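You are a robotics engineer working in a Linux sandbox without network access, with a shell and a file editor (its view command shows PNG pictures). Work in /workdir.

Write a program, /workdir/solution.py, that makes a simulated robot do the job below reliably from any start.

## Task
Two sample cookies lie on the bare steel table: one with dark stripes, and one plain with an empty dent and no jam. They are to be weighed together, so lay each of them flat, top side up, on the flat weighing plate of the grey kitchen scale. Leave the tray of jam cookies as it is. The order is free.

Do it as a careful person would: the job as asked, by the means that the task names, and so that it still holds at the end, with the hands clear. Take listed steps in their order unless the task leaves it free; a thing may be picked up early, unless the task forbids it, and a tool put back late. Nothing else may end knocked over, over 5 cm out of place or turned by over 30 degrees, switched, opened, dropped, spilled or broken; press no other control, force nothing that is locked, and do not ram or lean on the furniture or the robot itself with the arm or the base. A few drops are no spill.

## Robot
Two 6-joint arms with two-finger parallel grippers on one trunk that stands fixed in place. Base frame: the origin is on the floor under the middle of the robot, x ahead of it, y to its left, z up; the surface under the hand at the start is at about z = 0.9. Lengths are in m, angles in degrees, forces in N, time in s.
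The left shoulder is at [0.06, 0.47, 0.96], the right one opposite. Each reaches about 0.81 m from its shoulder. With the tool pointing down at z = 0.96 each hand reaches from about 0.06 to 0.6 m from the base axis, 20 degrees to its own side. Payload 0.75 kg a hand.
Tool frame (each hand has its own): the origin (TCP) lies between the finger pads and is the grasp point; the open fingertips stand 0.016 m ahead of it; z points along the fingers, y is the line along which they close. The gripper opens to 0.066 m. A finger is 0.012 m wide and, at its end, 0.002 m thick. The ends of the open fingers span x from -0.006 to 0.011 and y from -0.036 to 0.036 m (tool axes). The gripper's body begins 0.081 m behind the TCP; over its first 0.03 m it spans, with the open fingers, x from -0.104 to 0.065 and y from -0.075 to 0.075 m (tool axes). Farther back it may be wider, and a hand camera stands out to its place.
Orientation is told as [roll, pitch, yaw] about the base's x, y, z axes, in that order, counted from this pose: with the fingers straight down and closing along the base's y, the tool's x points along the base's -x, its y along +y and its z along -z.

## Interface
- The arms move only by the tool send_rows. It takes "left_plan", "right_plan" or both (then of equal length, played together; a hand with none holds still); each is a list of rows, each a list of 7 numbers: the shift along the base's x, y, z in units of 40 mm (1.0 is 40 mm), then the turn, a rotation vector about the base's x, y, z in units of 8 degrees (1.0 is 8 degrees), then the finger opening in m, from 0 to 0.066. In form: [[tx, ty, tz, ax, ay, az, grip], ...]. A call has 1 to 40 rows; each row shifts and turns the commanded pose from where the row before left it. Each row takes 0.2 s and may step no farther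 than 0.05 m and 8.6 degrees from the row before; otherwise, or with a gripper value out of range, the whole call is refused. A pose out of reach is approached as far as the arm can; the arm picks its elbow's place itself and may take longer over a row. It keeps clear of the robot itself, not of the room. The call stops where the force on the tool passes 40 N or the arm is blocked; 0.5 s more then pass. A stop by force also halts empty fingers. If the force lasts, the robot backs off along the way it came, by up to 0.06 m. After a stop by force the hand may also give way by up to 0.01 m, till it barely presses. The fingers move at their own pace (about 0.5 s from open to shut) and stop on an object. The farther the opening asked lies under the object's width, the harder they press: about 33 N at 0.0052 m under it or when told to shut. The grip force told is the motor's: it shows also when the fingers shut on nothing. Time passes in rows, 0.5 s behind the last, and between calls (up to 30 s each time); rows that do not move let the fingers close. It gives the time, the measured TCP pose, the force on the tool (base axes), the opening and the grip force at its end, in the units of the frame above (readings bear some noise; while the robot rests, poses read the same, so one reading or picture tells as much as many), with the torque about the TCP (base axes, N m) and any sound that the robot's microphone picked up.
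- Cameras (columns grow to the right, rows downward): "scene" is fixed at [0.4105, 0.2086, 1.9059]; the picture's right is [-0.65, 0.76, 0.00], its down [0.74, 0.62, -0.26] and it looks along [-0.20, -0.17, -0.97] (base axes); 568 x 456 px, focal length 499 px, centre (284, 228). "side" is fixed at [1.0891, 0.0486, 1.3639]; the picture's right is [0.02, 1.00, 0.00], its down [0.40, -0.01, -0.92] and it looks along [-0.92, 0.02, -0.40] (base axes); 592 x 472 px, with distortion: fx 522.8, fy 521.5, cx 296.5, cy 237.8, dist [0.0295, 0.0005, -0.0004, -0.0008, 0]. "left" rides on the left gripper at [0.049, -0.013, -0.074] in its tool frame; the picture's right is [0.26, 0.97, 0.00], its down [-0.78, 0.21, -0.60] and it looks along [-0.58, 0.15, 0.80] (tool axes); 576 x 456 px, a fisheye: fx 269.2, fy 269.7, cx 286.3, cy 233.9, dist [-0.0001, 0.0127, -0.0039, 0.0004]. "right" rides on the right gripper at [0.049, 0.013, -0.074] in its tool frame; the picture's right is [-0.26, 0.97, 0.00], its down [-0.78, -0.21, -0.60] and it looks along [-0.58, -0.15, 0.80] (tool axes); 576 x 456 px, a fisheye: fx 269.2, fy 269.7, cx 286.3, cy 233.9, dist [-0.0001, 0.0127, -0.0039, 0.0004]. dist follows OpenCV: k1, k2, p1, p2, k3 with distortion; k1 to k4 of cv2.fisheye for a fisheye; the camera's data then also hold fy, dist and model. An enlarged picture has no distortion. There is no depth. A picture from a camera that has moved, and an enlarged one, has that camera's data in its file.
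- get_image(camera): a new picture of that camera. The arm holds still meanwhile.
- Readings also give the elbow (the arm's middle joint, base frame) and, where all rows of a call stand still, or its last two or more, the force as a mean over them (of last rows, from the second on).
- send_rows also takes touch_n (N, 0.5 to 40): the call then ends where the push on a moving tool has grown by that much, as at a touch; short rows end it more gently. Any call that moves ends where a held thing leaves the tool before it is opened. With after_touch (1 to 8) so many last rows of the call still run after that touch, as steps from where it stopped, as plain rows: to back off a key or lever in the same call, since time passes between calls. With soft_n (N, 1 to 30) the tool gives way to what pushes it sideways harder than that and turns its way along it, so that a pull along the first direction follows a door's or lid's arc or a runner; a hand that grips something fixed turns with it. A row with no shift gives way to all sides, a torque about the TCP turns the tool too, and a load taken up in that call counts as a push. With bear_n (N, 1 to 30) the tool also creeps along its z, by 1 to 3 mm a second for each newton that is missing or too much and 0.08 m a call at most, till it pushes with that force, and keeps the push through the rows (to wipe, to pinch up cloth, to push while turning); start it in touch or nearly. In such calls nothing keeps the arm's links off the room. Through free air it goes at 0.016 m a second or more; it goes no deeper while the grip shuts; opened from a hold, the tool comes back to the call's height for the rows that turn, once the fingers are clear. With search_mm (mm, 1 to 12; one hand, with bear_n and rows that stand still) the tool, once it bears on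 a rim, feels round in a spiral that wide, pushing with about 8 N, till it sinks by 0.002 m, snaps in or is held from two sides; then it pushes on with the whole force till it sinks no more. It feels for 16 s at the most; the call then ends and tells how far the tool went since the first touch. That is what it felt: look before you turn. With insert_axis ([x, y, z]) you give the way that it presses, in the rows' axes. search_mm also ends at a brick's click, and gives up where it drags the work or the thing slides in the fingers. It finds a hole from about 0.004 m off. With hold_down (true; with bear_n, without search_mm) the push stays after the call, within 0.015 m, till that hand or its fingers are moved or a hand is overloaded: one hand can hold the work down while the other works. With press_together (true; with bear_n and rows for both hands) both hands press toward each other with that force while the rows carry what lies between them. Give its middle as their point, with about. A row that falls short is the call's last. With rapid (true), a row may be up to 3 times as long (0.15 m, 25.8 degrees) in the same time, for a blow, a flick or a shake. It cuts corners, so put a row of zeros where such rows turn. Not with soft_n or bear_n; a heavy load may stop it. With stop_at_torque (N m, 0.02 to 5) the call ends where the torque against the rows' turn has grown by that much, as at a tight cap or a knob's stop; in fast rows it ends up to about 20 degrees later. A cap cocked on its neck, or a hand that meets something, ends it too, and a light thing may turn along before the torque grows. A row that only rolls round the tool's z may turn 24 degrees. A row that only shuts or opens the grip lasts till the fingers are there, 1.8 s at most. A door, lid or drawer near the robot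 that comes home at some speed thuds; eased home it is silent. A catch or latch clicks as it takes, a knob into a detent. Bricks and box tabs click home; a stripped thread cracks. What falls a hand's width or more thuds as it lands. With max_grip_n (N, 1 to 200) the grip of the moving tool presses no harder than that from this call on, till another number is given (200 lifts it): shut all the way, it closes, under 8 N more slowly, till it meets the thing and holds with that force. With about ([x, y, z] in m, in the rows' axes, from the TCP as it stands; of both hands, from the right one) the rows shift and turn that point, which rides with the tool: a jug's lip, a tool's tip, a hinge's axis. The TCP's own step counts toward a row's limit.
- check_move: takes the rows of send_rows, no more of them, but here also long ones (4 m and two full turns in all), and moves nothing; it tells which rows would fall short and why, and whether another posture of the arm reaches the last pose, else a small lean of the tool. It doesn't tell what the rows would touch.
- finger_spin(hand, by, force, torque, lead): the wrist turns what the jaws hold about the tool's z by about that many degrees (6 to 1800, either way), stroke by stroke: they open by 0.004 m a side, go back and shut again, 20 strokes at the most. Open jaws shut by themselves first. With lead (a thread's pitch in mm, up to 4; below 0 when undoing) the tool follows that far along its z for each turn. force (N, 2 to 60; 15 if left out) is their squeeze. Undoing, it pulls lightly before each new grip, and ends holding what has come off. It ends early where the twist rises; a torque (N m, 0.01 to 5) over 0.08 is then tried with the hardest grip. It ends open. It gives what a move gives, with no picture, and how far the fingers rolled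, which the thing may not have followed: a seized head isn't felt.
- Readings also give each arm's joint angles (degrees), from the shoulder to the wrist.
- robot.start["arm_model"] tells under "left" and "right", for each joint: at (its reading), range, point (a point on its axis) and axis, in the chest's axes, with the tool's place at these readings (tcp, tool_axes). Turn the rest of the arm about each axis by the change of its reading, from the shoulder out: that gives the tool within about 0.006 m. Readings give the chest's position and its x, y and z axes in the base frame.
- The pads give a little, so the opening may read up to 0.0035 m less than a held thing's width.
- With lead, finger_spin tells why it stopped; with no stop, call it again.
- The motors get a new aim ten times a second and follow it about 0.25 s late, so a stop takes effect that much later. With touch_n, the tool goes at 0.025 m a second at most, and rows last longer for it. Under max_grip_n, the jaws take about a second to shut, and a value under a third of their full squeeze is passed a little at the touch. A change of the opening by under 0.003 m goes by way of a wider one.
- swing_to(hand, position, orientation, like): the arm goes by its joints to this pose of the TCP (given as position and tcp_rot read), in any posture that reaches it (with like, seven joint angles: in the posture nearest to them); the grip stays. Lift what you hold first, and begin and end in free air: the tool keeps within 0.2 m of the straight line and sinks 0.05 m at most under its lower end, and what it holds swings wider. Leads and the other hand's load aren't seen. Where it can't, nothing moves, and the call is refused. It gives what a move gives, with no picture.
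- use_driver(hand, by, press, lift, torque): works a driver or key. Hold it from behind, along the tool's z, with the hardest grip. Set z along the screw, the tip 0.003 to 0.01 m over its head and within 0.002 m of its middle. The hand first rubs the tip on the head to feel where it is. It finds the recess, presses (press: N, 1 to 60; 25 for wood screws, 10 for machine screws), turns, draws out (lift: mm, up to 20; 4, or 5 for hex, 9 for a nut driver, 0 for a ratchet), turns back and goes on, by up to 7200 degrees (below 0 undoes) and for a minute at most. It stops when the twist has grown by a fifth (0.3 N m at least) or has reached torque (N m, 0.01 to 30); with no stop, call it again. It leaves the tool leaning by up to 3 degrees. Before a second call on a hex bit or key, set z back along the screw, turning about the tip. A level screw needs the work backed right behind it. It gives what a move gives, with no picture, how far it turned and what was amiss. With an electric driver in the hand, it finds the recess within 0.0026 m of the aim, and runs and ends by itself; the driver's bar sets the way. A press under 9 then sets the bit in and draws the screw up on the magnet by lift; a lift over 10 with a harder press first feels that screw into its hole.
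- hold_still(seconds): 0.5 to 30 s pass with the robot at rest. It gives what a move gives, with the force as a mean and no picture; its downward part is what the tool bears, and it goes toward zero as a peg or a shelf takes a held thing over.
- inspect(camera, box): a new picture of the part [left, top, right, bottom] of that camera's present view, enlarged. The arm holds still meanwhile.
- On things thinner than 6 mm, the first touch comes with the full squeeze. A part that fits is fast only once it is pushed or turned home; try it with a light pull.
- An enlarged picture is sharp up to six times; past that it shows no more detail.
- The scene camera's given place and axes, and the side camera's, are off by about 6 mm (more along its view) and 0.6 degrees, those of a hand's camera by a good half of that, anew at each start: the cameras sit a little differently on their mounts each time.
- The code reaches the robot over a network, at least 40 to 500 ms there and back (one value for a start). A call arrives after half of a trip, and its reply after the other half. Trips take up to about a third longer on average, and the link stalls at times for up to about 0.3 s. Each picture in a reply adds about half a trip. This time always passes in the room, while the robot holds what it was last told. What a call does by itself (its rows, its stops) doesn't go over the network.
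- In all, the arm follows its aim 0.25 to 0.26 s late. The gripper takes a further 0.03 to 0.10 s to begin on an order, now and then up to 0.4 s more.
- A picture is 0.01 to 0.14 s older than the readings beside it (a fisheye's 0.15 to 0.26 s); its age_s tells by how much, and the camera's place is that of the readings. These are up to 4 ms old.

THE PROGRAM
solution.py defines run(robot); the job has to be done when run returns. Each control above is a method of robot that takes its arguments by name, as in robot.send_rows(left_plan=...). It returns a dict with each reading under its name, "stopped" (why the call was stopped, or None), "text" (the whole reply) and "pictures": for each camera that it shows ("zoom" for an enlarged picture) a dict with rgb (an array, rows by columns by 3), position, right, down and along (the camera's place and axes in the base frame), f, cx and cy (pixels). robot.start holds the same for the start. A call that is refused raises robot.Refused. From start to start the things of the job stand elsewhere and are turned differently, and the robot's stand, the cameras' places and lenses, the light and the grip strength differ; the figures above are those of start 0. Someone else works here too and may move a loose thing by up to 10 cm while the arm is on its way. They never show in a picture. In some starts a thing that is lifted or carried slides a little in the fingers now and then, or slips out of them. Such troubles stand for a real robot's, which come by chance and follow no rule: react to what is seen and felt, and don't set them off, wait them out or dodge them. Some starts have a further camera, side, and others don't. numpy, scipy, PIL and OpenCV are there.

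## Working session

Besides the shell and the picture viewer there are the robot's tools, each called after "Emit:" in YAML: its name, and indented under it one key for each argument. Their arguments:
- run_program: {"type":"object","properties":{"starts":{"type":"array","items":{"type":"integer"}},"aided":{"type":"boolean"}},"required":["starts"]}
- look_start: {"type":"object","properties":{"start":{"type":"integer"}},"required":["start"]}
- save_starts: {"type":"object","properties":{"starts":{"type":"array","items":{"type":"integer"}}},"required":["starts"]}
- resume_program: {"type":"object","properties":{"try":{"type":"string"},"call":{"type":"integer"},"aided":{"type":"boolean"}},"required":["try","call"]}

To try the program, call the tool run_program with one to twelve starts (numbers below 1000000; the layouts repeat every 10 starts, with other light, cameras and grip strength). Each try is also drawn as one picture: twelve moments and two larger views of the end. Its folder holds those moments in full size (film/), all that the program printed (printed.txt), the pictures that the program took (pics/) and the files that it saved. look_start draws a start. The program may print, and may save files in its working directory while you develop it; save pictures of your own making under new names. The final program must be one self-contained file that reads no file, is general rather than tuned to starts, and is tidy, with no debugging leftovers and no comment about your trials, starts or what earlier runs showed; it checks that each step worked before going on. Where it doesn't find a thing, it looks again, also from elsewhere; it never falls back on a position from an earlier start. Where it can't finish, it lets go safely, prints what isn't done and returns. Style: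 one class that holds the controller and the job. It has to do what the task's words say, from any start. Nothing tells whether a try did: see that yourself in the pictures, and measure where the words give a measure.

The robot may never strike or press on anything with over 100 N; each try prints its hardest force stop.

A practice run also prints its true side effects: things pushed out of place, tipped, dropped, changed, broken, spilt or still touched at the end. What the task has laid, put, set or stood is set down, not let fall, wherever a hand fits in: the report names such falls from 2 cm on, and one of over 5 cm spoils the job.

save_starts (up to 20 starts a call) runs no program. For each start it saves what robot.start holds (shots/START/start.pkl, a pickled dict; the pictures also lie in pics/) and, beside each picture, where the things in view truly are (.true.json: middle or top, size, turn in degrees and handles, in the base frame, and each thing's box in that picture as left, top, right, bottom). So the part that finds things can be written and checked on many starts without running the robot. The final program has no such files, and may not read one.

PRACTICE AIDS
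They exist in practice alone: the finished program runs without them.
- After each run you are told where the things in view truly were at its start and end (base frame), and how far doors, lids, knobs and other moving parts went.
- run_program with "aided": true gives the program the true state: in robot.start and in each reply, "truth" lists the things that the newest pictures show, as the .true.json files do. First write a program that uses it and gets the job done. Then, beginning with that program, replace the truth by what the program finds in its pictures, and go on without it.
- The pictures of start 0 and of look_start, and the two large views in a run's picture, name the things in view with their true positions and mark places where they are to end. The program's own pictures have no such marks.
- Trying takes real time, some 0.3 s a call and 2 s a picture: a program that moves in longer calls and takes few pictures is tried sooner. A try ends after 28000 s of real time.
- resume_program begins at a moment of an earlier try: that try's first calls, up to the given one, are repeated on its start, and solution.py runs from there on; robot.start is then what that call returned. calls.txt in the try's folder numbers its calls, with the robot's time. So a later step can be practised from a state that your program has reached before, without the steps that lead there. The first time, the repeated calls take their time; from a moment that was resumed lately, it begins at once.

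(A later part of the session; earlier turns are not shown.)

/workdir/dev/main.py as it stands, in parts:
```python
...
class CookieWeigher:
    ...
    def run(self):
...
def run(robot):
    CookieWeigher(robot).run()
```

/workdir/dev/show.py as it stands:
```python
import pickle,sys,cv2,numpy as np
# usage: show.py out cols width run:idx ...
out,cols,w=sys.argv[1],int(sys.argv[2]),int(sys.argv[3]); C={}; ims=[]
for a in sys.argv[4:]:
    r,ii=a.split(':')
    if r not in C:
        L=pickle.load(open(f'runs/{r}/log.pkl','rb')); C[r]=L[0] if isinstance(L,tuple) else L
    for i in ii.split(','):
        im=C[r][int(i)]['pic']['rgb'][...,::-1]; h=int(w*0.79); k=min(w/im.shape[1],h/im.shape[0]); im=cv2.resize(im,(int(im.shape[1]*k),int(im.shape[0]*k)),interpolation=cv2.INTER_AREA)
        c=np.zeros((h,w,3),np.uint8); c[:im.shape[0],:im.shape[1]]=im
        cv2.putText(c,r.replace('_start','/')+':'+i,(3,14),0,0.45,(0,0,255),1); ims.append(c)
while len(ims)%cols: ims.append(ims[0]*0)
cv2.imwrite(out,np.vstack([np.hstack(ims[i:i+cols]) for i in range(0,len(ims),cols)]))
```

View /workdir/runs/018_start0/film.png

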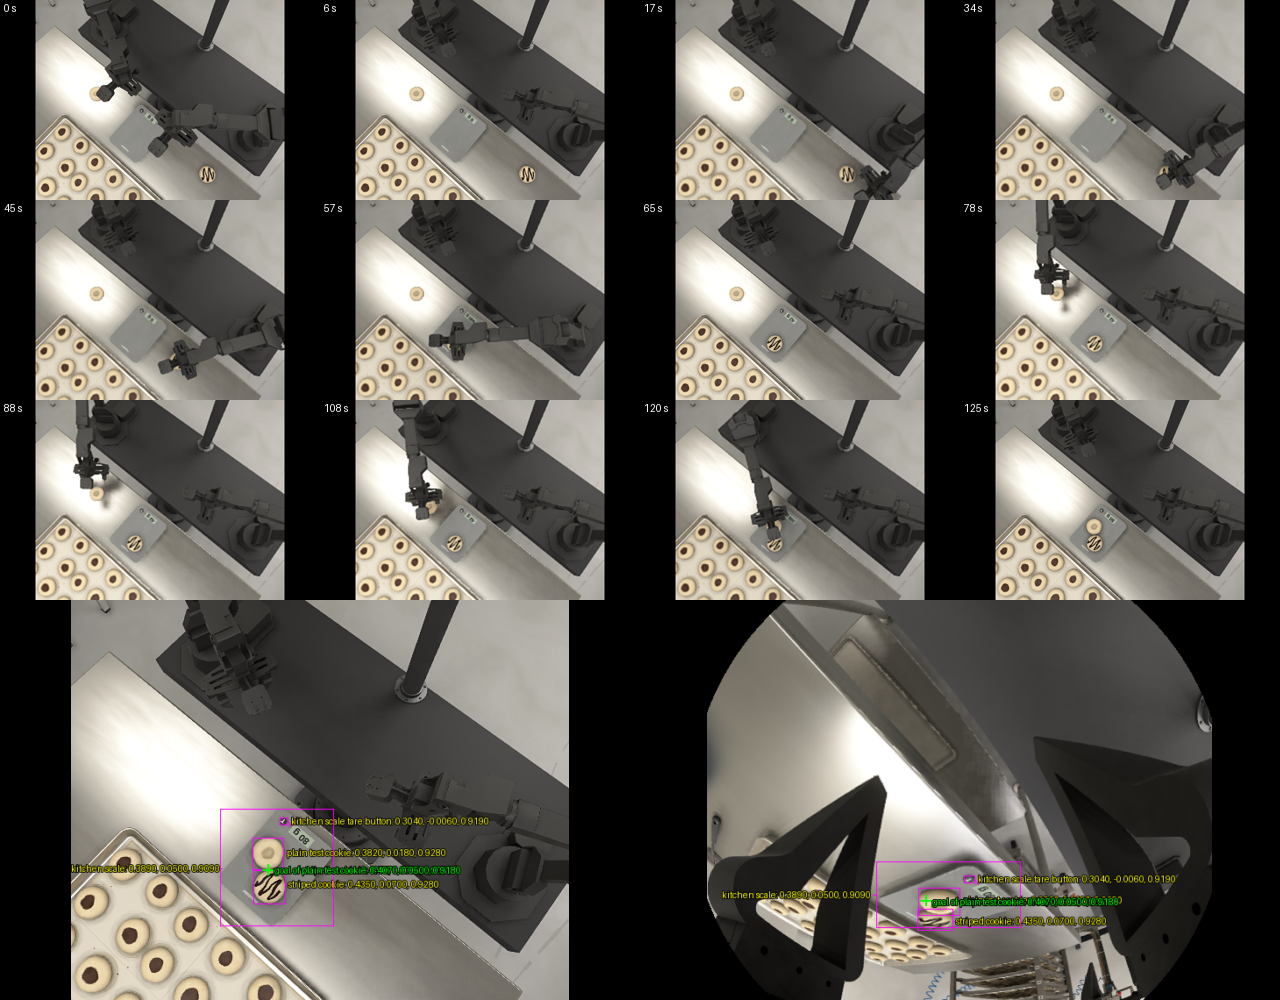

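Emit:
run_program:
  starts: [5,6,7,8,9,13,14,23]
  aided: true

```text
start 5: the program ran to its end; ended at 145 s after 90 calls; force stops 0; side effects: none; picture: runs/019_start5/film.png
truly, at the start (base frame, m): striped cookie middle [0.454, 0.326, 0.91], turned 10.0 degrees; kitchen scale pan top [0.458, 0.05, 0.918], turned -90.0 degrees; plain test cookie middle [0.526, -0.129, 0.91], turned 114.0 degrees; kitchen scale tare button middle [0.354, -0.005, 0.919], slid to -0.0 (shut 0.0, open 0.002); kitchen scale middle [0.44, 0.05, 0.909], turned -90.0 degrees; jam cookie middle [0.658, 0.209, 0.913], turned 128.0 degrees; jam cookie middle [0.654, 0.098, 0.913], turned -115.0 degrees; jam cookie middle [0.648, -0.109, 0.913], turned -45.0 degrees; jam cookie middle [0.658, -0.009, 0.913], turned -63.0 degrees; jam cookie middle [0.66, 0.295, 0.912], turned 18.0 degrees; jam cookie middle [0.66, -0.217, 0.913], turned 56.0 degrees
truly, at the end (base frame, m): striped cookie middle [0.487, 0.081, 0.928], turned -8.0 degrees; kitchen scale pan top [0.457, 0.05, 0.918], turned -90.0 degrees; plain test cookie middle [0.428, 0.022, 0.928], turned 139.0 degrees; kitchen scale tare button middle [0.353, -0.006, 0.919], slid to -0.0 (shut 0.0, open 0.002); kitchen scale middle [0.439, 0.05, 0.909], turned -90.0 degrees
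truly, parts that move: kitchen scale tare button slides from 0 (shut) to 2 (open) mm: -0 at the start, -0 to -0 on the way, -0 at the end
Both sample cookies lie on the weighing plate.

start 6: the program ran to its end; ended at 158 s after 110 calls; force stops 0; side effects: none; picture: runs/019_start6/film.png
truly, at the start (base frame, m): striped cookie middle [0.298, 0.286, 0.91], turned -135.0 degrees; kitchen scale pan top [0.408, 0.0, 0.918], turned -90.0 degrees; plain test cookie middle [0.347, -0.165, 0.91], turned 141.0 degrees; kitchen scale tare button middle [0.304, -0.055, 0.919], slid to -0.0 (shut 0.0, open 0.002); kitchen scale middle [0.39, 0.0, 0.909], turned -90.0 degrees; jam cookie middle [0.608, 0.159, 0.913], turned 128.0 degrees; jam cookie middle [0.61, 0.245, 0.912], turned 18.0 degrees; jam cookie middle [0.604, 0.048, 0.913], turned -115.0 degrees; jam cookie middle [0.608, -0.059, 0.913], turned -63.0 degrees; jam cookie middle [0.598, -0.159, 0.913], turned -45.0 degrees; jam cookie middle [0.706, 0.153, 0.913], turned 180.0 degrees; jam cookie middle [0.61, -0.267, 0.913], turned 56.0 degrees; jam cookie middle [0.716, 0.251, 0.913], turned -85.0 degrees; jam cookie middle [0.71, 0.044, 0.913], turned -5.0 degrees
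truly, at the end (base frame, m): striped cookie middle [0.439, 0.024, 0.928], turned -143.0 degrees; kitchen scale pan top [0.408, 0.0, 0.918], turned -90.0 degrees; plain test cookie middle [0.376, -0.03, 0.928], turned 149.0 degrees; kitchen scale tare button middle [0.304, -0.055, 0.919], slid to -0.0 (shut 0.0, open 0.002); kitchen scale middle [0.39, 0.0, 0.909], turned -90.0 degrees
truly, parts that move: kitchen scale tare button slides from 0 (shut) to 2 (open) mm: -0 at the start, -0 to -0 on the way, -0 at the end
Looking again for the striped cookie: stopped in row 3 (left hand): the held thing left the tool; the commanded pose is now the measured one
Both sample cookies lie on the weighing plate.

start 7: the program ran to its end; ended at 270 s after 186 calls; force stops 0; side effects: none; picture: runs/019_start7/film.png
truly, at the start (base frame, m): striped cookie middle [0.353, 0.165, 0.91], turned 80.0 degrees; kitchen scale pan top [0.408, 0.0, 0.918], turned -90.0 degrees; plain test cookie middle [0.317, -0.309, 0.91], turned -13.0 degrees; kitchen scale tare button middle [0.304, -0.055, 0.919], slid to -0.0 (shut 0.0, open 0.002); kitchen scale middle [0.39, 0.0, 0.909], turned -90.0 degrees; jam cookie middle [0.598, -0.159, 0.913], turned -45.0 degrees; jam cookie middle [0.61, -0.267, 0.913], turned 56.0 degrees; jam cookie middle [0.608, -0.059, 0.913], turned -63.0 degrees; jam cookie middle [0.604, 0.048, 0.913], turned -115.0 degrees; jam cookie middle [0.608, 0.159, 0.913], turned 128.0 degrees; jam cookie middle [0.61, 0.245, 0.912], turned 18.0 degrees; jam cookie middle [0.706, -0.14, 0.913], turned 58.0 degrees; jam cookie middle [0.717, -0.263, 0.913], turned -165.0 degrees; jam cookie middle [0.714, -0.056, 0.913],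 turned 158.0 degrees
truly, at the end (base frame, m): striped cookie middle [0.381, 0.032, 0.928], turned 65.0 degrees; kitchen scale pan top [0.407, -0.001, 0.918], turned -90.0 degrees; plain test cookie middle [0.433, -0.028, 0.928], turned 3.0 degrees; kitchen scale tare button middle [0.303, -0.056, 0.919], slid to -0.0 (shut 0.0, open 0.002); kitchen scale middle [0.389, -0.001, 0.909], turned -90.0 degrees
truly, parts that move: kitchen scale tare button slides from 0 (shut) to 2 (open) mm: -0 at the start, -0 to -0 on the way, -0 at the end
Looking again for the striped cookie: stopped in row 5 (left hand): the held thing left the tool; the commanded pose is now the measured one
Looking again for the striped cookie: stopped in row 4 (left hand): the held thing left the tool; the commanded pose is now the measured one
Looking again for the striped cookie: stopped in row 6 (left hand): the held thing left the tool; the commanded pose is now the measured one
Both sample cookies lie on the weighing plate.

start 8: the program ran to its end; ended at 145 s after 89 calls; force stops 0; side effects: none; picture: runs/019_start8/film.png
truly, at the start (base frame, m): striped cookie middle [0.332, 0.22, 0.91], turned -111.0 degrees; kitchen scale pan top [0.408, 0.0, 0.918], turned -90.0 degrees; plain test cookie middle [0.329, -0.181, 0.91], turned 115.0 degrees; kitchen scale tare button middle [0.304, -0.055, 0.919], slid to -0.0 (shut 0.0, open 0.002); kitchen scale middle [0.39, 0.0, 0.909], turned -90.0 degrees; jam cookie middle [0.598, -0.159, 0.913], turned -45.0 degrees; jam cookie middle [0.608, -0.059, 0.913], turned -63.0 degrees; jam cookie middle [0.61, -0.267, 0.913], turned 56.0 degrees; jam cookie middle [0.604, 0.048, 0.913], turned -115.0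 degrees; jam cookie middle [0.608, 0.159, 0.913], turned 128.0 degrees; jam cookie middle [0.61, 0.245, 0.912], turned 18.0 degrees; jam cookie middle [0.706, -0.14, 0.913], turned 58.0 degrees; jam cookie middle [0.714, -0.056, 0.913], turned 158.0 degrees; jam cookie middle [0.717, -0.263, 0.913], turned -165.0 degrees
truly, at the end (base frame, m): striped cookie middle [0.428, 0.032, 0.928], turned -130.0 degrees; kitchen scale pan top [0.408, 0.0, 0.918], turned -90.0 degrees; plain test cookie middle [0.385, -0.027, 0.928], turned 136.0 degrees; kitchen scale tare button middle [0.304, -0.055, 0.919], slid to -0.0 (shut 0.0, open 0.002); kitchen scale middle [0.39, 0.0, 0.909], turned -90.0 degrees
truly, parts that move: kitchen scale tare button slides from 0 (shut) to 2 (open) mm: -0 at the start, -0 to -0 on the way, -0 at the end
Both sample cookies lie on the weighing plate.

start 9: the program ran to its end; ended at 140 s after 90 calls; force stops 0; side effects: none; picture: runs/019_start9/film.png
truly, at the start (base frame, m): striped cookie middle [0.476, 0.165, 0.91], turned 153.0 degrees; kitchen scale pan top [0.458, 0.0, 0.918], turned -90.0 degrees; plain test cookie middle [0.447, -0.308, 0.91], turned 93.0 degrees; kitchen scale tare button middle [0.354, -0.055, 0.919], slid to -0.0 (shut 0.0, open 0.002); kitchen scale middle [0.44, 0.0, 0.909], turned -90.0 degrees; jam cookie middle [0.648, -0.159, 0.913], turned -45.0 degrees; jam cookie middle [0.66, -0.267, 0.913], turned 56.0 degrees; jam cookie middle [0.658, -0.059, 0.913], turned -63.0 degrees; jam cookie middle [0.65, 0.934, 1.045], turned 99.0 degrees; jam cookie middle [0.651, 0.924, 0.969], turned -65.0 degrees; jam cookie middle [0.657, 0.918, 0.893], turned -126.0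 degrees; jam cookie middle [0.654, 0.048, 0.913], turned -115.0 degrees; jam cookie middle [0.756, -0.14, 0.913], turned 58.0 degrees; jam cookie middle [0.767, -0.263, 0.913], turned -165.0 degrees
truly, at the end (base frame, m): striped cookie middle [0.43, 0.027, 0.928], turned 136.0 degrees; kitchen scale pan top [0.458, 0.0, 0.918], turned -90.0 degrees; plain test cookie middle [0.484, -0.029, 0.928], turned 130.0 degrees; kitchen scale tare button middle [0.353, -0.055, 0.919], slid to -0.0 (shut 0.0, open 0.002); kitchen scale middle [0.44, 0.0, 0.909], turned -90.0 degrees
truly, parts that move: kitchen scale tare button slides from 0 (shut) to 2 (open) mm: -0 at the start, -0 to -0 on the way, -0 at the end
Both sample cookies lie on the weighing plate.

start 13: the program ran to its end; ended at 276 s after 189 calls; force stops 0; side effects: none; picture: runs/019_start13/film.png
truly, at the start (base frame, m): striped cookie middle [0.366, 0.32, 0.91], turned 134.0 degrees; kitchen scale pan top [0.458, 0.0, 0.918], turned -90.0 degrees; plain test cookie middle [0.405, -0.325, 0.91], turned 167.0 degrees; kitchen scale tare button middle [0.354, -0.055, 0.919], slid to -0.0 (shut 0.0, open 0.002); kitchen scale middle [0.44, 0.0, 0.909], turned -90.0 degrees; jam cookie middle [0.654, 0.048, 0.913], turned -115.0 degrees; jam cookie middle [0.658, 0.159, 0.913], turned 128.0 degrees; jam cookie middle [0.648, -0.159, 0.913], turned -45.0 degrees; jam cookie middle [0.66, 0.245, 0.912], turned 18.0 degrees; jam cookie middle [0.658, -0.059, 0.913], turned -63.0 degrees
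truly, at the end (base frame, m): striped cookie middle [0.431, 0.024, 0.928], turned 98.0 degrees; kitchen scale pan top [0.457, 0.0, 0.918], turned -90.0 degrees; plain test cookie middle [0.491, -0.029, 0.928], turned 177.0 degrees; kitchen scale tare button middle [0.353, -0.055, 0.919], slid to -0.0 (shut 0.0, open 0.002); kitchen scale middle [0.439, 0.0, 0.909], turned -90.0 degrees
truly, parts that move: kitchen scale tare button slides from 0 (shut) to 2 (open) mm: -0 at the start, -0 to -0 on the way, -0 at the end
Looking again for the plain cookie: it slipped out of the fingers
Looking again for the plain cookie: stopped in row 3 (right hand): the held thing left the tool; the commanded pose is now the measured one
Looking again for the plain cookie: stopped in row 3 (right hand): the held thing left the tool; the commanded pose is now the measured one
Both sample cookies lie on the weighing plate.

start 14: the program crashed; ended at 288 s after 180 calls; force stops 0; side effects: plain tipped; picture: runs/019_start14/film.png
truly, at the start (base frame, m): striped cookie middle [0.377, 0.222, 0.91], turned 29.0 degrees; kitchen scale pan top [0.408, 0.0, 0.918], turned -90.0 degrees; plain test cookie middle [0.361, -0.162, 0.91], turned -149.0 degrees; kitchen scale tare button middle [0.304, -0.055, 0.919], slid to -0.0 (shut 0.0, open 0.002); kitchen scale middle [0.39, 0.0, 0.909], turned -90.0 degrees; jam cookie middle [0.598, -0.159, 0.913], turned -45.0 degrees; jam cookie middle [0.608, -0.059, 0.913], turned -63.0 degrees; jam cookie middle [0.604, 0.048, 0.913], turned -115.0 degrees; jam cookie middle [0.608, 0.159, 0.913], turned 128.0 degrees; jam cookie middle [0.61, -0.267, 0.913], turned 56.0 degrees; jam cookie middle [0.61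, 0.245, 0.912], turned 18.0 degrees
truly, at the end (base frame, m): striped cookie middle [0.432, 0.033, 0.928], turned 1.0 degrees; kitchen scale pan top [0.41, 0.007, 0.918], turned -87.0 degrees; plain test cookie middle [0.362, -0.044, 0.951], turned 167.0 degrees; kitchen scale tare button middle [0.309, -0.053, 0.919], slid to -0.0 (shut 0.0, open 0.002); kitchen scale middle [0.392, 0.006, 0.909], turned -87.0 degrees
truly, parts that move: kitchen scale tare button slides from 0 (shut) to 2 (open) mm: -0 at the start, -0 to -0 on the way, -0 at the end
Looking again for the plain cookie: it is not under the hand
Looking again for the plain cookie: stopped in row 4 (right hand): the held thing left the tool; the commanded pose is now the measured one
Looking again for the striped cookie: stopped in row 3 (left hand): the held thing left the tool; the commanded pose is now the measured one
Traceback (most recent call last):
  File "solution.py", line 690, in run
    try: d.run()
         ~~~~~^^
  File "solution.py", line 605, in run
    approach = self.choose_approach(cookie, slot)
  File "solution.py", line 426, in choose_approach
    raise RuntimeError("the fingers cannot get at it")
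RuntimeError: the fingers cannot get at it

start 23: the program ran to its end; ended at 187 s after 116 calls; force stops 0; side effects: none; picture: runs/019_start23/film.png
truly, at the start (base frame, m): striped cookie middle [0.366, 0.32, 0.91], turned 134.0 degrees; kitchen scale pan top [0.458, 0.0, 0.918], turned -90.0 degrees; plain test cookie middle [0.405, -0.325, 0.91], turned 167.0 degrees; kitchen scale tare button middle [0.354, -0.055, 0.919], slid to -0.0 (shut 0.0, open 0.002); kitchen scale middle [0.44, 0.0, 0.909], turned -90.0 degrees; jam cookie middle [0.658, 0.159, 0.913], turned 128.0 degrees; jam cookie middle [0.66, 0.245, 0.912], turned 18.0 degrees; jam cookie middle [0.654, 0.048, 0.913], turned -115.0 degrees; jam cookie middle [0.648, -0.159, 0.913], turned -45.0 degrees; jam cookie middle [0.658, -0.059, 0.913], turned -63.0 degrees; jam cookie middle [0.66, -0.267, 0.913], turned 56.0 degrees
truly, at the end (base frame, m): striped cookie middle [0.434, 0.02, 0.928], turned 90.0 degrees; kitchen scale pan top [0.457, -0.001, 0.918], turned -90.0 degrees; plain test cookie middle [0.49, -0.032, 0.928], turned -175.0 degrees; kitchen scale tare button middle [0.353, -0.055, 0.919], slid to -0.0 (shut 0.0, open 0.002); kitchen scale middle [0.439, -0.001, 0.909], turned -90.0 degrees
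truly, parts that move: kitchen scale tare button slides from 0 (shut) to 2 (open) mm: -0 at the start, -0 to -0 on the way, -0 at the end
Looking again for the striped cookie: stopped in row 3 (left hand): the held thing left the tool; the commanded pose is now the measured one
Both sample cookies lie on the weighing plate.
```

```bash
cd /workdir && for s in 14; do echo == $s; head -22 runs/019_start$s/res.txt | cut -c1-170; done; for s in 5 6 7 8 9 13 23; do echo == $s; grep -v -e survey -e laid runs/019_start$s/res.txt | sed 's/seen err ([^)]*)//; s/: the held.*//; s/ mount.*//'; done; ls runs/019_start14/film
```

```text
== 14
survey@3 scale (396.0,-1.0) 0.0 0.75 | plain 0.87 rel(-46.0,-162.0) true(-47.0,-162.0) t0 | striped 0.81 rel(-30.0,226.0) true(-31.0,222.0) t0
  FAIL call 17 plain it is not under the hand
survey@21 scale (396.0,-1.0) 0.0 0.75 | plain 0.89 rel(24.0,-143.0) true(22.0,-143.0) t0 | striped 0.81 rel(-30.0,226.0) true(-31.0,222.0) t0
 right plain head 22 swerve -20 lean 8 travel (42.0) roll 0.6 table (0.7) place-true (-6.7,-6.2) mount (-2.0,0.4,0.0)
  grasp@43 z(1.2) along(0.7,-0.4) w [62.9, 62.8] 18.8
  FAIL call 46 plain stopped in row 4 (right hand): the held thing left the tool; the commanded pose is now the measured one
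survey@50 scale (396.0,0.0) 0.75 0.72 | striped 0.81 rel(-27.1,225.4) true(-31.0,222.0) t0 | plain 0.79 rel(26.6,-107.4) true(27.0,-104.0) t21
 left striped head -39 swerve 0 lean 8 travel (42.0) roll 0.5 table (0.6) place-true (-1.9,2.0) mount (-2.4,-0.2,0.0)
  grasp@75 z(1.3) along(14.3,0.4) w [58.9, 0.0, 65.3, 64.8] 18.3
  FAIL call 77 striped stopped in row 3 (left hand): the held thing left the tool; the commanded pose is now the measured one
survey@81 scale (396.0,0.0) 0.75 0.72 | striped 0.82 rel(-5.3,206.1) true(-9.0,203.0) t0 | plain 0.80 rel(26.6,-107.4) true(27.0,-104.0) t21
 left striped head -39 swerve 0 lean 8 travel (42.0) roll 0.1 table (0.9) place-true (-2.5,3.1) mount (-2.8,-0.6,0.0)
  grasp@103 z(2.1) along(0.3,0.3) w [65.1, 64.8] 19.2
  held dead err (0.5,-4.2) seen err (0.5,-4.2) z 0.939 tilt 0 w 0.0645
  laid for (27.0,30.0)
survey@119 scale (395.0,1.0) 0.75 0.71 | striped 0.88 rel(26.3,25.7) true(24.0,26.0) t0 | plain 0.80 rel(27.6,-109.4) true(27.0,-105.0) t21
 right plain head 55 swerve 10 lean 8 travel (-6.0) roll 3.9 table (2.6) place-true (-0.8,-2.5) mount (-1.6,0.4,0.0)
  grasp@141 z(3.8) along(-5.7,-1.6) w [65.2, 64.5] 18.8
  held dead err (-3.9,3.0) seen err (-3.9,3.0) z 0.938 tilt 19 w 0.0636
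  laid for (-28.0,-31.0)
survey@180 scale (398.0,7.0) 3.25 0.72 | striped 0.88 rel(25.5,25.6) true(22.0,26.0) t0 | plain 0.45 rel(257.6,-261.0) true(-48.0,-51.0) t78
Traceback (most recent call last):
== 5
 left striped head -20 swerve 0 lean 9 travel (42.0) roll -0.5 table (2.8) place-true (1.4,-3.5)
  grasp@25 z(1.6) along(1.2,-0.8) w [65.1, 64.6] 17.4
  held dead err (1.3,4.1)  z 0.937 tilt 1 w 0.0646
 right plain head 35 swerve 0 lean 18 travel (42.0) roll -4.5 table (3.1) place-true (-1.5,7.1)
  grasp@66 z(1.4) along(0.5,-0.1) w [65.0, 62.8] 17.9
  held dead err (-5.4,4.9)  z 0.947 tilt 1 w 0.0627
== 6
 left striped head -38 swerve 0 lean 8 travel (42.0) roll 0.7 table (2.7) place-true (5.2,-10.4)
  grasp@25 z(1.8) along(2.4,0.2) w [65.3, 64.8] 17.6
  FAIL call 26 striped stopped in row 3 (left hand)
 left striped head -38 swerve 0 lean 8 travel (42.0) roll -0.9 table (2.5) place-true (4.5,-10.0)
  grasp@52 z(1.9) along(2.5,-0.1) w [65.0, 64.9] 18.4
  held dead err (3.9,1.0)  z 0.94 tilt 1 w 0.0646
 right plain head 47 swerve 0 lean 8 travel (42.0) roll 3.1 table (1.7) place-true (-8.6,-4.4)
  grasp@93 z(1.3) along(0.5,-0.6) w [64.9, 64.6] 18.1
  held dead err (-5.4,4.4)  z 0.94 tilt 0 w 0.0645
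== 7
 right plain head 32 swerve 0 lean 8 travel (42.0) roll 0.8 table (1.5) place-true (-0.6,2.2)
  grasp@25 z(1.5) along(1.9,0.7) w [65.2, 64.8] 18.6
  held dead err (0.4,2.2)  z 0.938 tilt 1 w 0.0631
 left striped head -46 swerve 0 lean 8 travel (42.0) roll 1.5 table (0.0) place-true (0.7,1.3)
  grasp@68 z(1.6) along(-0.0,0.9) w [65.0, 64.6] 19.5
  FAIL call 69 striped stopped in row 5 (left hand)
 left striped head -36 swerve 10 lean 8 travel (42.0) roll 0.6 table (0.3) place-true (0.4,2.5)
  grasp@95 z(1.4) along(2.6,-1.2) w [64.1, 62.6] 18.3
  FAIL call 98 striped stopped in row 4 (left hand)
 left striped head 3 swerve 55 lean 8 travel (6.0) roll 1.1 table (0.4) place-true (1.1,0.4)
  grasp@124 z(2.1) along(0.6,-0.6) w [64.6, 63.3] 18.5
  held dead err (1.4,-1.3)  z 0.929 tilt 2 w 0.0633
  FAIL call 128 striped stopped in row 6 (left hand)
 right striped head 58 swerve 0 lean 19 travel (42.0) roll 0.6 table (4.3) place-true (0.9,0.2)
  grasp@157 z(1.0) along(14.3,0.9) w [60.6, 0.0, 65.1, 64.6] 19.2
  held dead err (0.2,1.2)  z 0.929 tilt 0 w 0.0643
== 8
 left striped head -43 swerve 0 lean 8 travel (42.0) roll 3.5 table (-1.8) place-true (-8.7,10.2)
  grasp@28 z(1.6) along(14.0,-1.2) w [61.6, 0.0, 64.9, 64.5] 16.2
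  held dead err (-5.4,-4.5)  z 0.94 tilt 1 w 0.0644
 right plain head 48 swerve 0 lean 8 travel (42.0) roll -0.6 table (1.9) place-true (6.0,7.1)
  grasp@72 z(1.4) along(14.0,0.3) w [60.9, 0.0, 65.0, 64.9] 17.1
  held dead err (4.0,-1.3)  z 0.939 tilt 0 w 0.0637
== 9
 right plain head 20 swerve 0 lean 15 travel (42.0) roll -5.3 table (2.4) place-true (2.5,1.1)
  grasp@28 z(1.7) along(15.2,-0.1) w [61.9, 0.0, 64.7, 62.8] 18.8
  held dead err (-1.6,-0.0)  z 0.941 tilt 0 w 0.0628
 left striped head -37 swerve 0 lean 11 travel (42.0) roll 0.6 table (0.8) place-true (-1.2,1.3)
  grasp@71 z(2.8) along(0.5,-0.3) w [65.1, 64.6] 19.2
  held dead err (-2.0,-1.7)  z 0.938 tilt 0 w 0.0647
== 13
 right plain head 23 swerve 0 lean 16 travel (42.0) roll -3.4 table (2.2) place-true (1.7,3.3)
  grasp@28 z(1.4) along(13.6,0.0) w [61.6, 0.0, 64.6, 63.9] 17.8
  FAIL call 31 plain it slipped out of the fingers
 right plain head 32 swerve 0 lean 16 travel (42.0) roll -3.5 table (2.4) place-true (3.6,2.1)
  grasp@65 z(1.2) along(27.9,0.6) w [65.0, 56.6, 0.0, 65.1, 58.9, 0.0, 65.2, 64.6] 18.6
  FAIL call 67 plain stopped in row 3 (right hand)
 right plain head 34 swerve 0 lean 16 travel (42.0) roll -1.5 table (2.6) place-true (2.8,1.3)
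  grasp@93 z(1.8) along(-0.3,-0.6) w [64.9, 0.0] 0.0
  FAIL call 93 plain stopped in row 3 (right hand)
 right plain head 49 swerve 15 lean 16 travel (36.0) roll -2.5 table (1.8) place-true (2.2,1.7)
  grasp@126 z(1.2) along(27.4,-0.5) w [61.9, 0.0, 65.3, 57.6, 0.0, 65.1, 61.0] 17.7
  held dead err (3.9,-4.9)  z 0.944 tilt 3 w 0.0602
 left striped head -27 swerve 0 lean 8 travel (42.0) roll -2.7 table (2.5) place-true (1.0,-9.1)
  grasp@170 z(0.7) along(0.5,-1.3) w [65.3, 64.7] 18.3
  held dead err (3.3,-4.2)  z 0.937 tilt 1 w 0.0644
== 23
 right plain head 23 swerve 0 lean 15 travel (42.0) roll -3.5 table (2.3) place-true (1.8,1.3)
  grasp@25 z(2.3) along(0.1,-0.5) w [65.1, 62.3] 17.0
  held dead err (2.3,-5.3)  z 0.938 tilt 1 w 0.0623
 left striped head -27 swerve 0 lean 8 travel (42.0) roll -3.2 table (2.4) place-true (1.0,-6.4)
  grasp@70 z(2.3) along(1.0,-0.1) w [65.0, 61.3] 16.8
  FAIL call 71 striped stopped in row 3 (left hand)
 left striped head -28 swerve 0 lean 8 travel (42.0) roll -3.3 table (2.9) place-true (0.6,-5.5)
  grasp@97 z(2.5) along(0.3,-0.3) w [65.2, 64.9] 16.5
  held dead err (0.1,-3.0)  z 0.937 tilt 1 w 0.0645
00_0s.png
01_18s.png
02_34s.png
03_53s.png
04_75s.png
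05_96s.png
06_115s.png
07_142s.png
08_179s.png
09_215s.png
10_254s.png
11_288s.png
```

View /workdir/runs/019_start14/film.png

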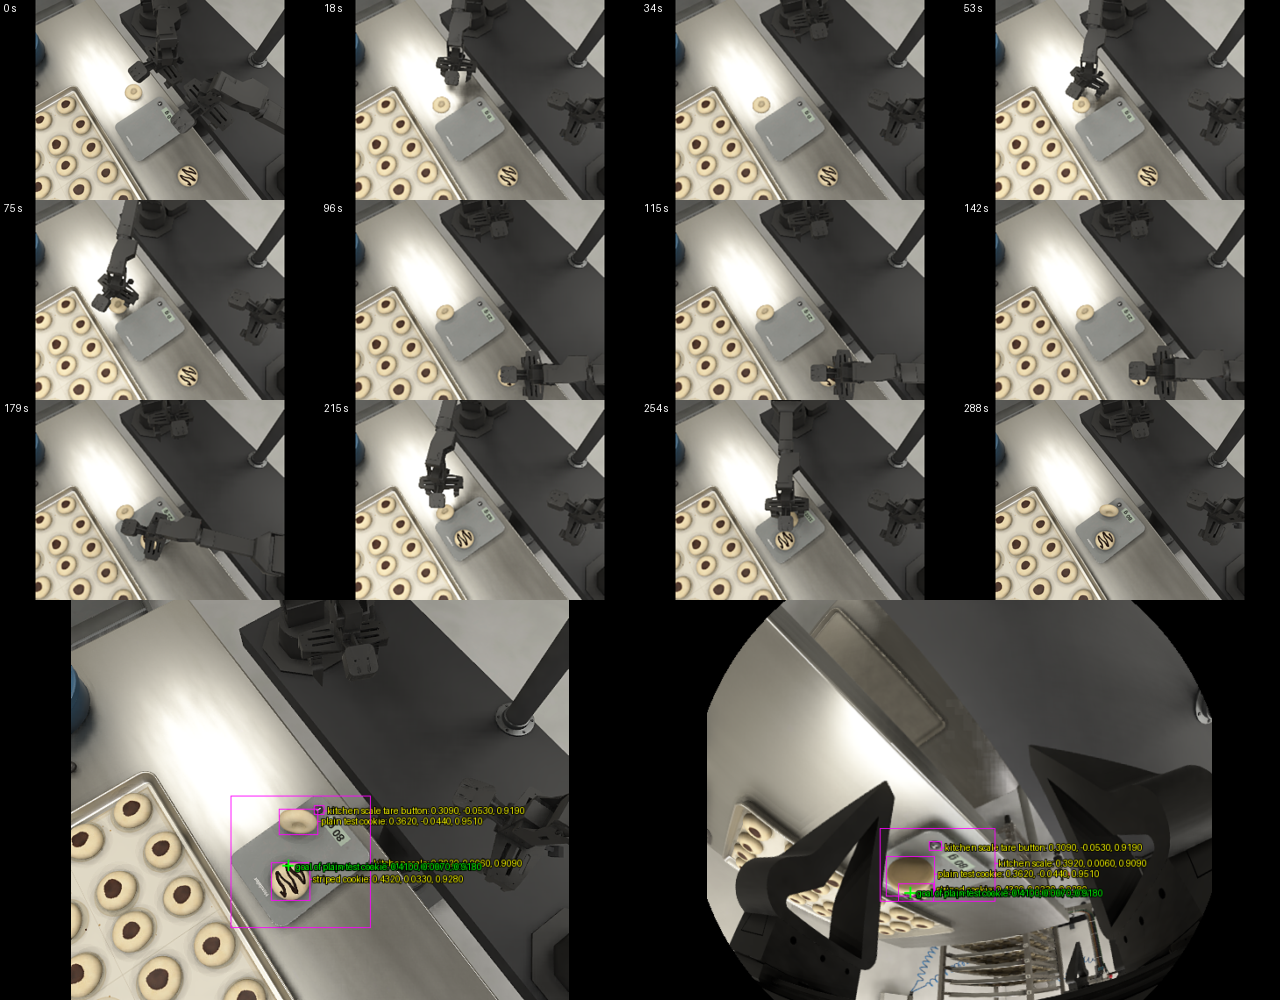

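```bash
cd /workdir && awk '$1>=138 && $1<=180' runs/019_start14/moves.txt | cut -c1-120; echo; awk '$1>=58 && $1<=67' runs/019_start13/moves.txt | cut -c1-120;
```

```text
138 225.3 r mv tip (420.8,-129.7,4.5) lag (-8.3,-2.0,-4.5) F [-20.   0.  -4.] roll 4.3 w 0.0661 0.0
139 227.9 r mv tip (434.4,-114.1,6.1) lag (-8.8,-4.4,-2.9) F [-26.  -1.  -1.] roll 4.1 w 0.0661 0.0
140 229.2 r grip tip (434.5,-113.0,6.3) lag (-8.0,-3.6,-2.7) F [-24.  -3.   0.] roll 4.1 w 0.0652 7.1
141 230.8 r grip tip (434.6,-112.7,6.3) lag (-7.7,-3.5,-2.7) F [-21.  -1.  -1.] roll 4.1 w 0.0645 18.8
142 232.3 r mv tip (433.8,-110.9,29.4) lag (-7.0,-1.6,-18.2) F [-11.  -0.  -7.] roll 4.6 w 0.0645 19.1
143 233.3 r mv tip (434.3,-110.6,34.7) lag (-6.5,-1.7,-18.1) F [-12.  -0.  -8.] roll 4.6 w 0.0645 19.2
144 234.8 r mv tip (394.9,-89.8,21.0) lag (-5.4,-1.2,-21.6) F [26. -2.  2.] roll 4.6 w 0.0645 18.7
145 236.0 r mv tip (393.1,-91.2,29.6) lag (-7.6,-0.8,-26.5) F [-2. -1. -9.] roll 4.7 w 0.0645 19.2
146 236.9 r mv tip (393.4,-90.8,34.8) lag (-7.1,-0.7,-26.3) F [ -1.  -1. -10.] roll 4.7 w 0.0645 18.6
147 238.5 r mv tip (359.2,-63.1,25.3) lag (-5.4,-2.4,-17.3) F [24. -2.  4.] roll 4.2 w 0.0636 16.6
149 240.8 r mv tip (370.1,-41.4,42.4) lag (-6.9,-1.1,-5.3) F [-24.   1.  -6.] roll 4.2 w 0.0636 16.9
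150 241.8 r mv tip (370.1,-40.9,40.0) lag (-7.3,-0.1,-5.7) F [-23.   1.  -5.] roll 4.2 w 0.0636 16.9
151 242.7 r mv tip (370.5,-40.9,39.4) lag (-7.8,0.4,-4.3) F [-14.   1.  -1.] roll 4.2 w 0.0636 16.9
152 243.7 r mv tip (371.0,-40.0,38.6) lag (-7.2,1.2,-3.1) F [-8.  1.  1.] roll 4.2 w 0.0636 16.1
153 244.6 r mv tip (371.8,-39.7,38.4) lag (-6.4,1.6,-1.3) F [-2.  1.  4.] roll 4.2 w 0.0636 16.9
154 245.6 r mv tip (372.3,-38.7,37.4) lag (-4.7,2.2,-0.2) F [5. 1. 8.] roll 4.2 w 0.0636 16.8
155 246.5 r mv tip (373.2,-40.3,34.0) lag (-4.3,1.1,-1.6) F [6. 0. 6.] roll 4.1 w 0.0636 16.5
156 247.5 r mv tip (372.4,-41.3,29.7) lag (-4.8,0.8,-3.9) F [ 9. -0.  6.] roll 4.1 w 0.0636 16.3
157 248.4 r mv tip (372.2,-41.5,28.1) lag (-5.1,0.5,-3.5) F [8. 1. 6.] roll 4.1 w 0.0636 16.1
158 249.4 r mv tip (372.6,-41.1,27.5) lag (-4.8,0.1,-2.1) F [ 6. -1.  7.] roll 4.1 w 0.0636 16.8
159 250.3 r mv tip (372.5,-41.3,25.5) lag (-4.8,-0.4,-2.1) F [ 5. -0.  6.] roll 4.1 w 0.0636 16.6
160 251.3 r mv tip (373.1,-40.7,24.9) lag (-4.0,-0.8,-0.7) F [10. -1.  9.] roll 4.1 w 0.0636 16.5
161 252.2 r mv tip (373.5,-39.9,23.6) lag (-2.6,-1.2,0.0) F [17. -1. 11.] roll 4.1 w 0.0636 16.1
162 253.2 r mv tip (373.3,-40.0,21.5) lag (-1.7,-1.5,-0.1) F [21. -1. 14.] roll 4.0 w 0.0636 16.4
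163 254.2 r mv tip (373.2,-40.2,20.4) lag (-1.0,-1.9,0.8) F [23. -1. 14.] roll 3.9 w 0.0636 16.1
164 255.5 r grip tip (373.5,-40.6,20.4) lag (-1.1,-2.3,0.8) F [ 7. -1.  7.] roll 3.9 w 0.0658 0.1
165 256.9 r mv tip (365.0,-51.5,20.7) lag (-3.0,-1.7,-19.0) F [24. -1.  1.] roll 4.0 w 0.0661 0.1
166 258.6 r mv tip (355.8,-63.2,58.2) lag (-5.9,-0.8,-26.5) F [-1.  1. -9.] roll 4.2 w 0.0661 0.2
167 259.8 r mv tip (331.9,-95.5,103.4) lag (-0.2,0.3,-16.6) F [20. -1.  3.] roll 4.1 w 0.0661 0.0
168 262.1 r mv tip (151.9,-215.2,136.2) lag (0.9,0.7,-3.8) F [13. -1.  5.] roll 0.2 w 0.0661 0.0
172 270.5 l mv tip (463.6,363.1,178.0) lag (-2.5,1.3,-2.0) F [-14.  -0.  -6.] roll 0.3 w 0.0662 0.1
174 274.6 l mv tip (157.6,215.2,138.8) lag (2.9,4.5,-1.2) F [13.  0.  4.] roll 0.1 w 0.0662 0.0
175 278.5 r mv tip (458.7,-364.6,176.3) lag (-7.6,-1.4,-3.7) F [-13.   1.  -7.] roll 0.0 w 0.0661 0.1
177 282.6 r mv tip (152.6,-216.1,137.0) lag (0.3,-0.2,-3.0) F [14. -1.  4.] roll -0.4 w 0.0661 0.1
178 285.1 l mv tip (327.8,152.5,177.6) lag (-4.7,1.1,-2.4) F [-13.  -0.  -8.] roll 0.3 w 0.0662 0.1
180 287.8 l mv tip (156.1,214.6,138.2) lag (2.9,2.9,-1.8) F [14.  1.  4.] roll 0.0 w 0.0662 0.0

58 89.0 r grip tip (447.1,-226.3,4.1) lag (-6.2,-0.1,2.1) F [-10.  -1.  -2.] roll -2.4 w 0.0661 0.0
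59 90.8 r mv tip (458.1,-219.6,3.1) lag (-6.7,0.5,0.9) F [-16.   1.  -3.] roll -2.5 w 0.0661 0.0
60 92.2 r grip tip (458.9,-219.1,3.5) lag (-5.7,0.5,1.3) F [-15.  -2.  -0.] roll -2.5 w 0.0651 6.8
61 93.6 r grip tip (459.3,-219.2,3.6) lag (-5.4,0.2,1.4) F [-11.  -1.   0.] roll -2.6 w 0.0589 18.5
62 95.0 r grip tip (459.4,-219.2,3.7) lag (-5.3,0.1,1.5) F [-9. -0.  1.] roll -2.6 w 0.066 0.1
63 96.7 r mv tip (469.7,-212.5,3.1) lag (-6.2,0.6,0.2) F [-17.  -0.  -2.] roll -2.6 w 0.066 0.0
64 98.1 r grip tip (470.1,-212.1,3.4) lag (-5.7,0.7,0.5) F [-11.   1.  -0.] roll -2.3 w 0.0652 7.5
65 99.3 r grip tip (470.3,-212.0,3.5) lag (-5.5,0.7,0.6) F [-11.   1.  -1.] roll -2.3 w 0.0646 18.6
66 100.5 r mv tip (468.2,-214.3,13.0) lag (-8.4,-0.2,-16.4) F [-3. -0. -9.] roll -2.4 w 0.0646 18.1
67 102.6 r mv tip (463.3,-177.5,24.7) lag (0.0,0.0,0.0) F [-8. -0. -4.] roll -2.3 w 0.0513 0.0 stopped in row 3 (right h
```

```bash
cd /workdir && awk '$1>=120 && $1<=138' runs/019_start14/moves.txt | cut -c1-100; echo; grep -h -A2 press runs/01[89]_*/moves.txt | grep -B1 -e '^--' | grep mv | awk '{print $8}' | tr '\n' ' '; echo;  grep -h -B1 press runs/01[89]_*/moves.txt | grep mv | awk '{print $8}' | tr '\n' ' '
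```

```text
120 199.7 r mv tip (403.0,-133.7,86.7) lag (-8.4,0.8,-3.3) F [-19.   1.  -8.] roll 0.1 w 0.066 0.0
122 201.2 r mv tip (399.4,-149.8,49.6) lag (-4.8,0.5,-15.4) F [22.  1.  2.] roll 0.5 w 0.066 0.2
124 203.8 r mv tip (399.4,-150.3,7.7) lag (-5.1,0.2,2.7) F [3. 0. 6.] roll 0.0 w 0.066 0.0
125 205.7 r press tip (400.0,-149.8,3.7) lag (-4.3,0.1,10.0) F [-1.  0.  9.] roll -0.0 w 0.066 0.1
126 207.7 r press tip (400.0,-149.8,3.7) lag (-4.3,0.1,10.0) F [-0.  0. 13.] roll -0.0 w 0.066 0.2
127 209.6 r press tip (400.4,-149.0,2.6) lag (-3.5,0.4,10.0) F [ 0. -1. 20.] roll 3.5 w 0.066 0.1
128 211.6 r press tip (400.4,-148.9,3.1) lag (-3.4,0.4,10.0) F [-7.  1. 19.] roll 4.9 w 0.0657 0.2
129 213.5 r press tip (400.4,-149.1,2.6) lag (-3.5,0.3,10.0) F [-7.  1. 15.] roll 4.3 w 0.0656 0.0
130 215.2 r mv tip (398.6,-152.6,45.2) lag (-7.3,-1.0,-22.4) F [ 1.  0. -9.] roll 5.0 w 0.0661 0.0
131 216.5 r mv tip (420.2,-123.6,38.3) lag (-8.9,-2.2,-4.3) F [-19.   0.  -4.] roll 4.4 w 0.0661 0.2
133 218.5 r mv tip (389.4,-171.7,32.2) lag (-5.1,0.2,-15.4) F [20.  0.  1.] roll 4.6 w 0.0661 0.0
134 220.0 r mv tip (393.0,-168.4,10.2) lag (-5.2,-0.9,1.7) F [4. 0. 6.] roll 4.1 w 0.0661 0.1
135 221.4 r mv tip (402.2,-157.1,2.5) lag (-8.3,-2.5,-3.1) F [-18.  -0.  -3.] roll 4.3 w 0.0661 0.0
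136 222.7 r mv tip (408.6,-145.5,5.6) lag (-8.0,-1.6,-4.1) F [-18.  -0.  -4.] roll 4.4 w 0.0661 0.0
137 223.9 r mv tip (415.1,-138.1,5.3) lag (-7.7,-1.8,-4.4) F [-19.  -0.  -3.] roll 4.3 w 0.0661 0.0
138 225.3 r mv tip (420.8,-129.7,4.5) lag (-8.3,-2.0,-4.5) F [-20.   0.  -4.] roll 4.3 w 0.0661 0.0

(-1.8,2.5,10.0) (-6.6,-0.8,1.2) (-7.2,-0.0,3.2) (-7.2,-0.4,2.6) (-6.1,0.0,2.0) (-11.7,1.3,4.1) (-4.5,-2.7,1.7) (-4.2,1.2,0.8) (-4.7,-0.9,0.9) (-7.8,0.6,1.3) (-8.0,-2.1,-0.8) (-8.5,-0.4,1.6) (-12.7,-0.2,-2.4) (-9.8,0.3,-4.7) (-2.8,0.6,3.3) (-6.7,-0.5,0.1) (-6.0,1.1,-6.7) (-7.7,-0.1,1.7) (-5.5,1.7,0.6) (-8.9,-2.2,-4.3) (-8.8,-3.8,2.1) (-4.5,-1.1,4.5) (-0.4,0.3,3.2) (-4.4,-0.8,2.4) (-7.8,-1.8,-2.9) (-7.0,0.6,2.7) (-5.2,1.5,1.1) (-6.7,0.8,2.7) (0.4,-2.9,8.3) (-6.4,0.2,-0.6) (-4.8,-0.3,1.3) (-8.6,3.0,-1.1) (-1.3,-2.5,-1.8) (-6.6,1.6,3.5) (-6.5,-1.5,-0.6) (-7.5,-0.1,1.1) 
(-1.5,1.2,7.8) (-1.2,0.0,8.9) (-2.1,-1.0,8.0) (-2.5,1.4,8.7) (0.1,0.7,7.7) (-5.4,1.0,5.2) (-1.4,-1.6,7.1) (-1.1,1.2,7.2) (-1.2,0.8,4.2) (0.1,-0.1,9.5) (-2.0,-1.1,8.7) (-2.5,-0.2,5.3) (-7.1,0.8,4.4) (-5.2,0.6,3.6) (-0.8,0.7,7.1) (-1.1,0.1,9.2) (-0.3,-0.1,4.9) (-1.8,-0.0,7.7) (0.0,1.3,6.8) (-5.1,0.2,2.7) (-1.4,-0.4,9.4) (-1.6,0.4,8.3) (1.5,-0.3,6.3) (-0.7,0.6,7.6) (-4.0,-0.6,4.8) (-1.5,0.1,9.1) (1.0,-0.1,5.5) (0.1,1.4,10.3) (-0.3,-0.6,8.7) (-1.2,0.4,11.1) (1.1,0.3,8.8) (-4.7,0.7,3.0) (0.0,-0.5,6.7) (-1.0,-0.5,9.3) (-0.4,-0.6,8.6) (-1.3,-1.6,6.9) (-0.8,0.1,4.8) 
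```

```bash
cd /workdir && python3 - <<'EOF'
import pickle,glob,subprocess
H=[]
for r in sorted(glob.glob('runs/01[89]_*')):
    L,_=pickle.load(open(r+'/log.pkl','rb'))
    for i,e in enumerate(L):
        if e['tag'] and e['tag'][0]=='held': H.append(f'{r[5:]}:{i}')
print(len(H))
subprocess.run(['python3','dev/show.py','dev/v_a1.png','3','480',*H[:4],H[8],H[11]])
EOF
```

```text
25
```

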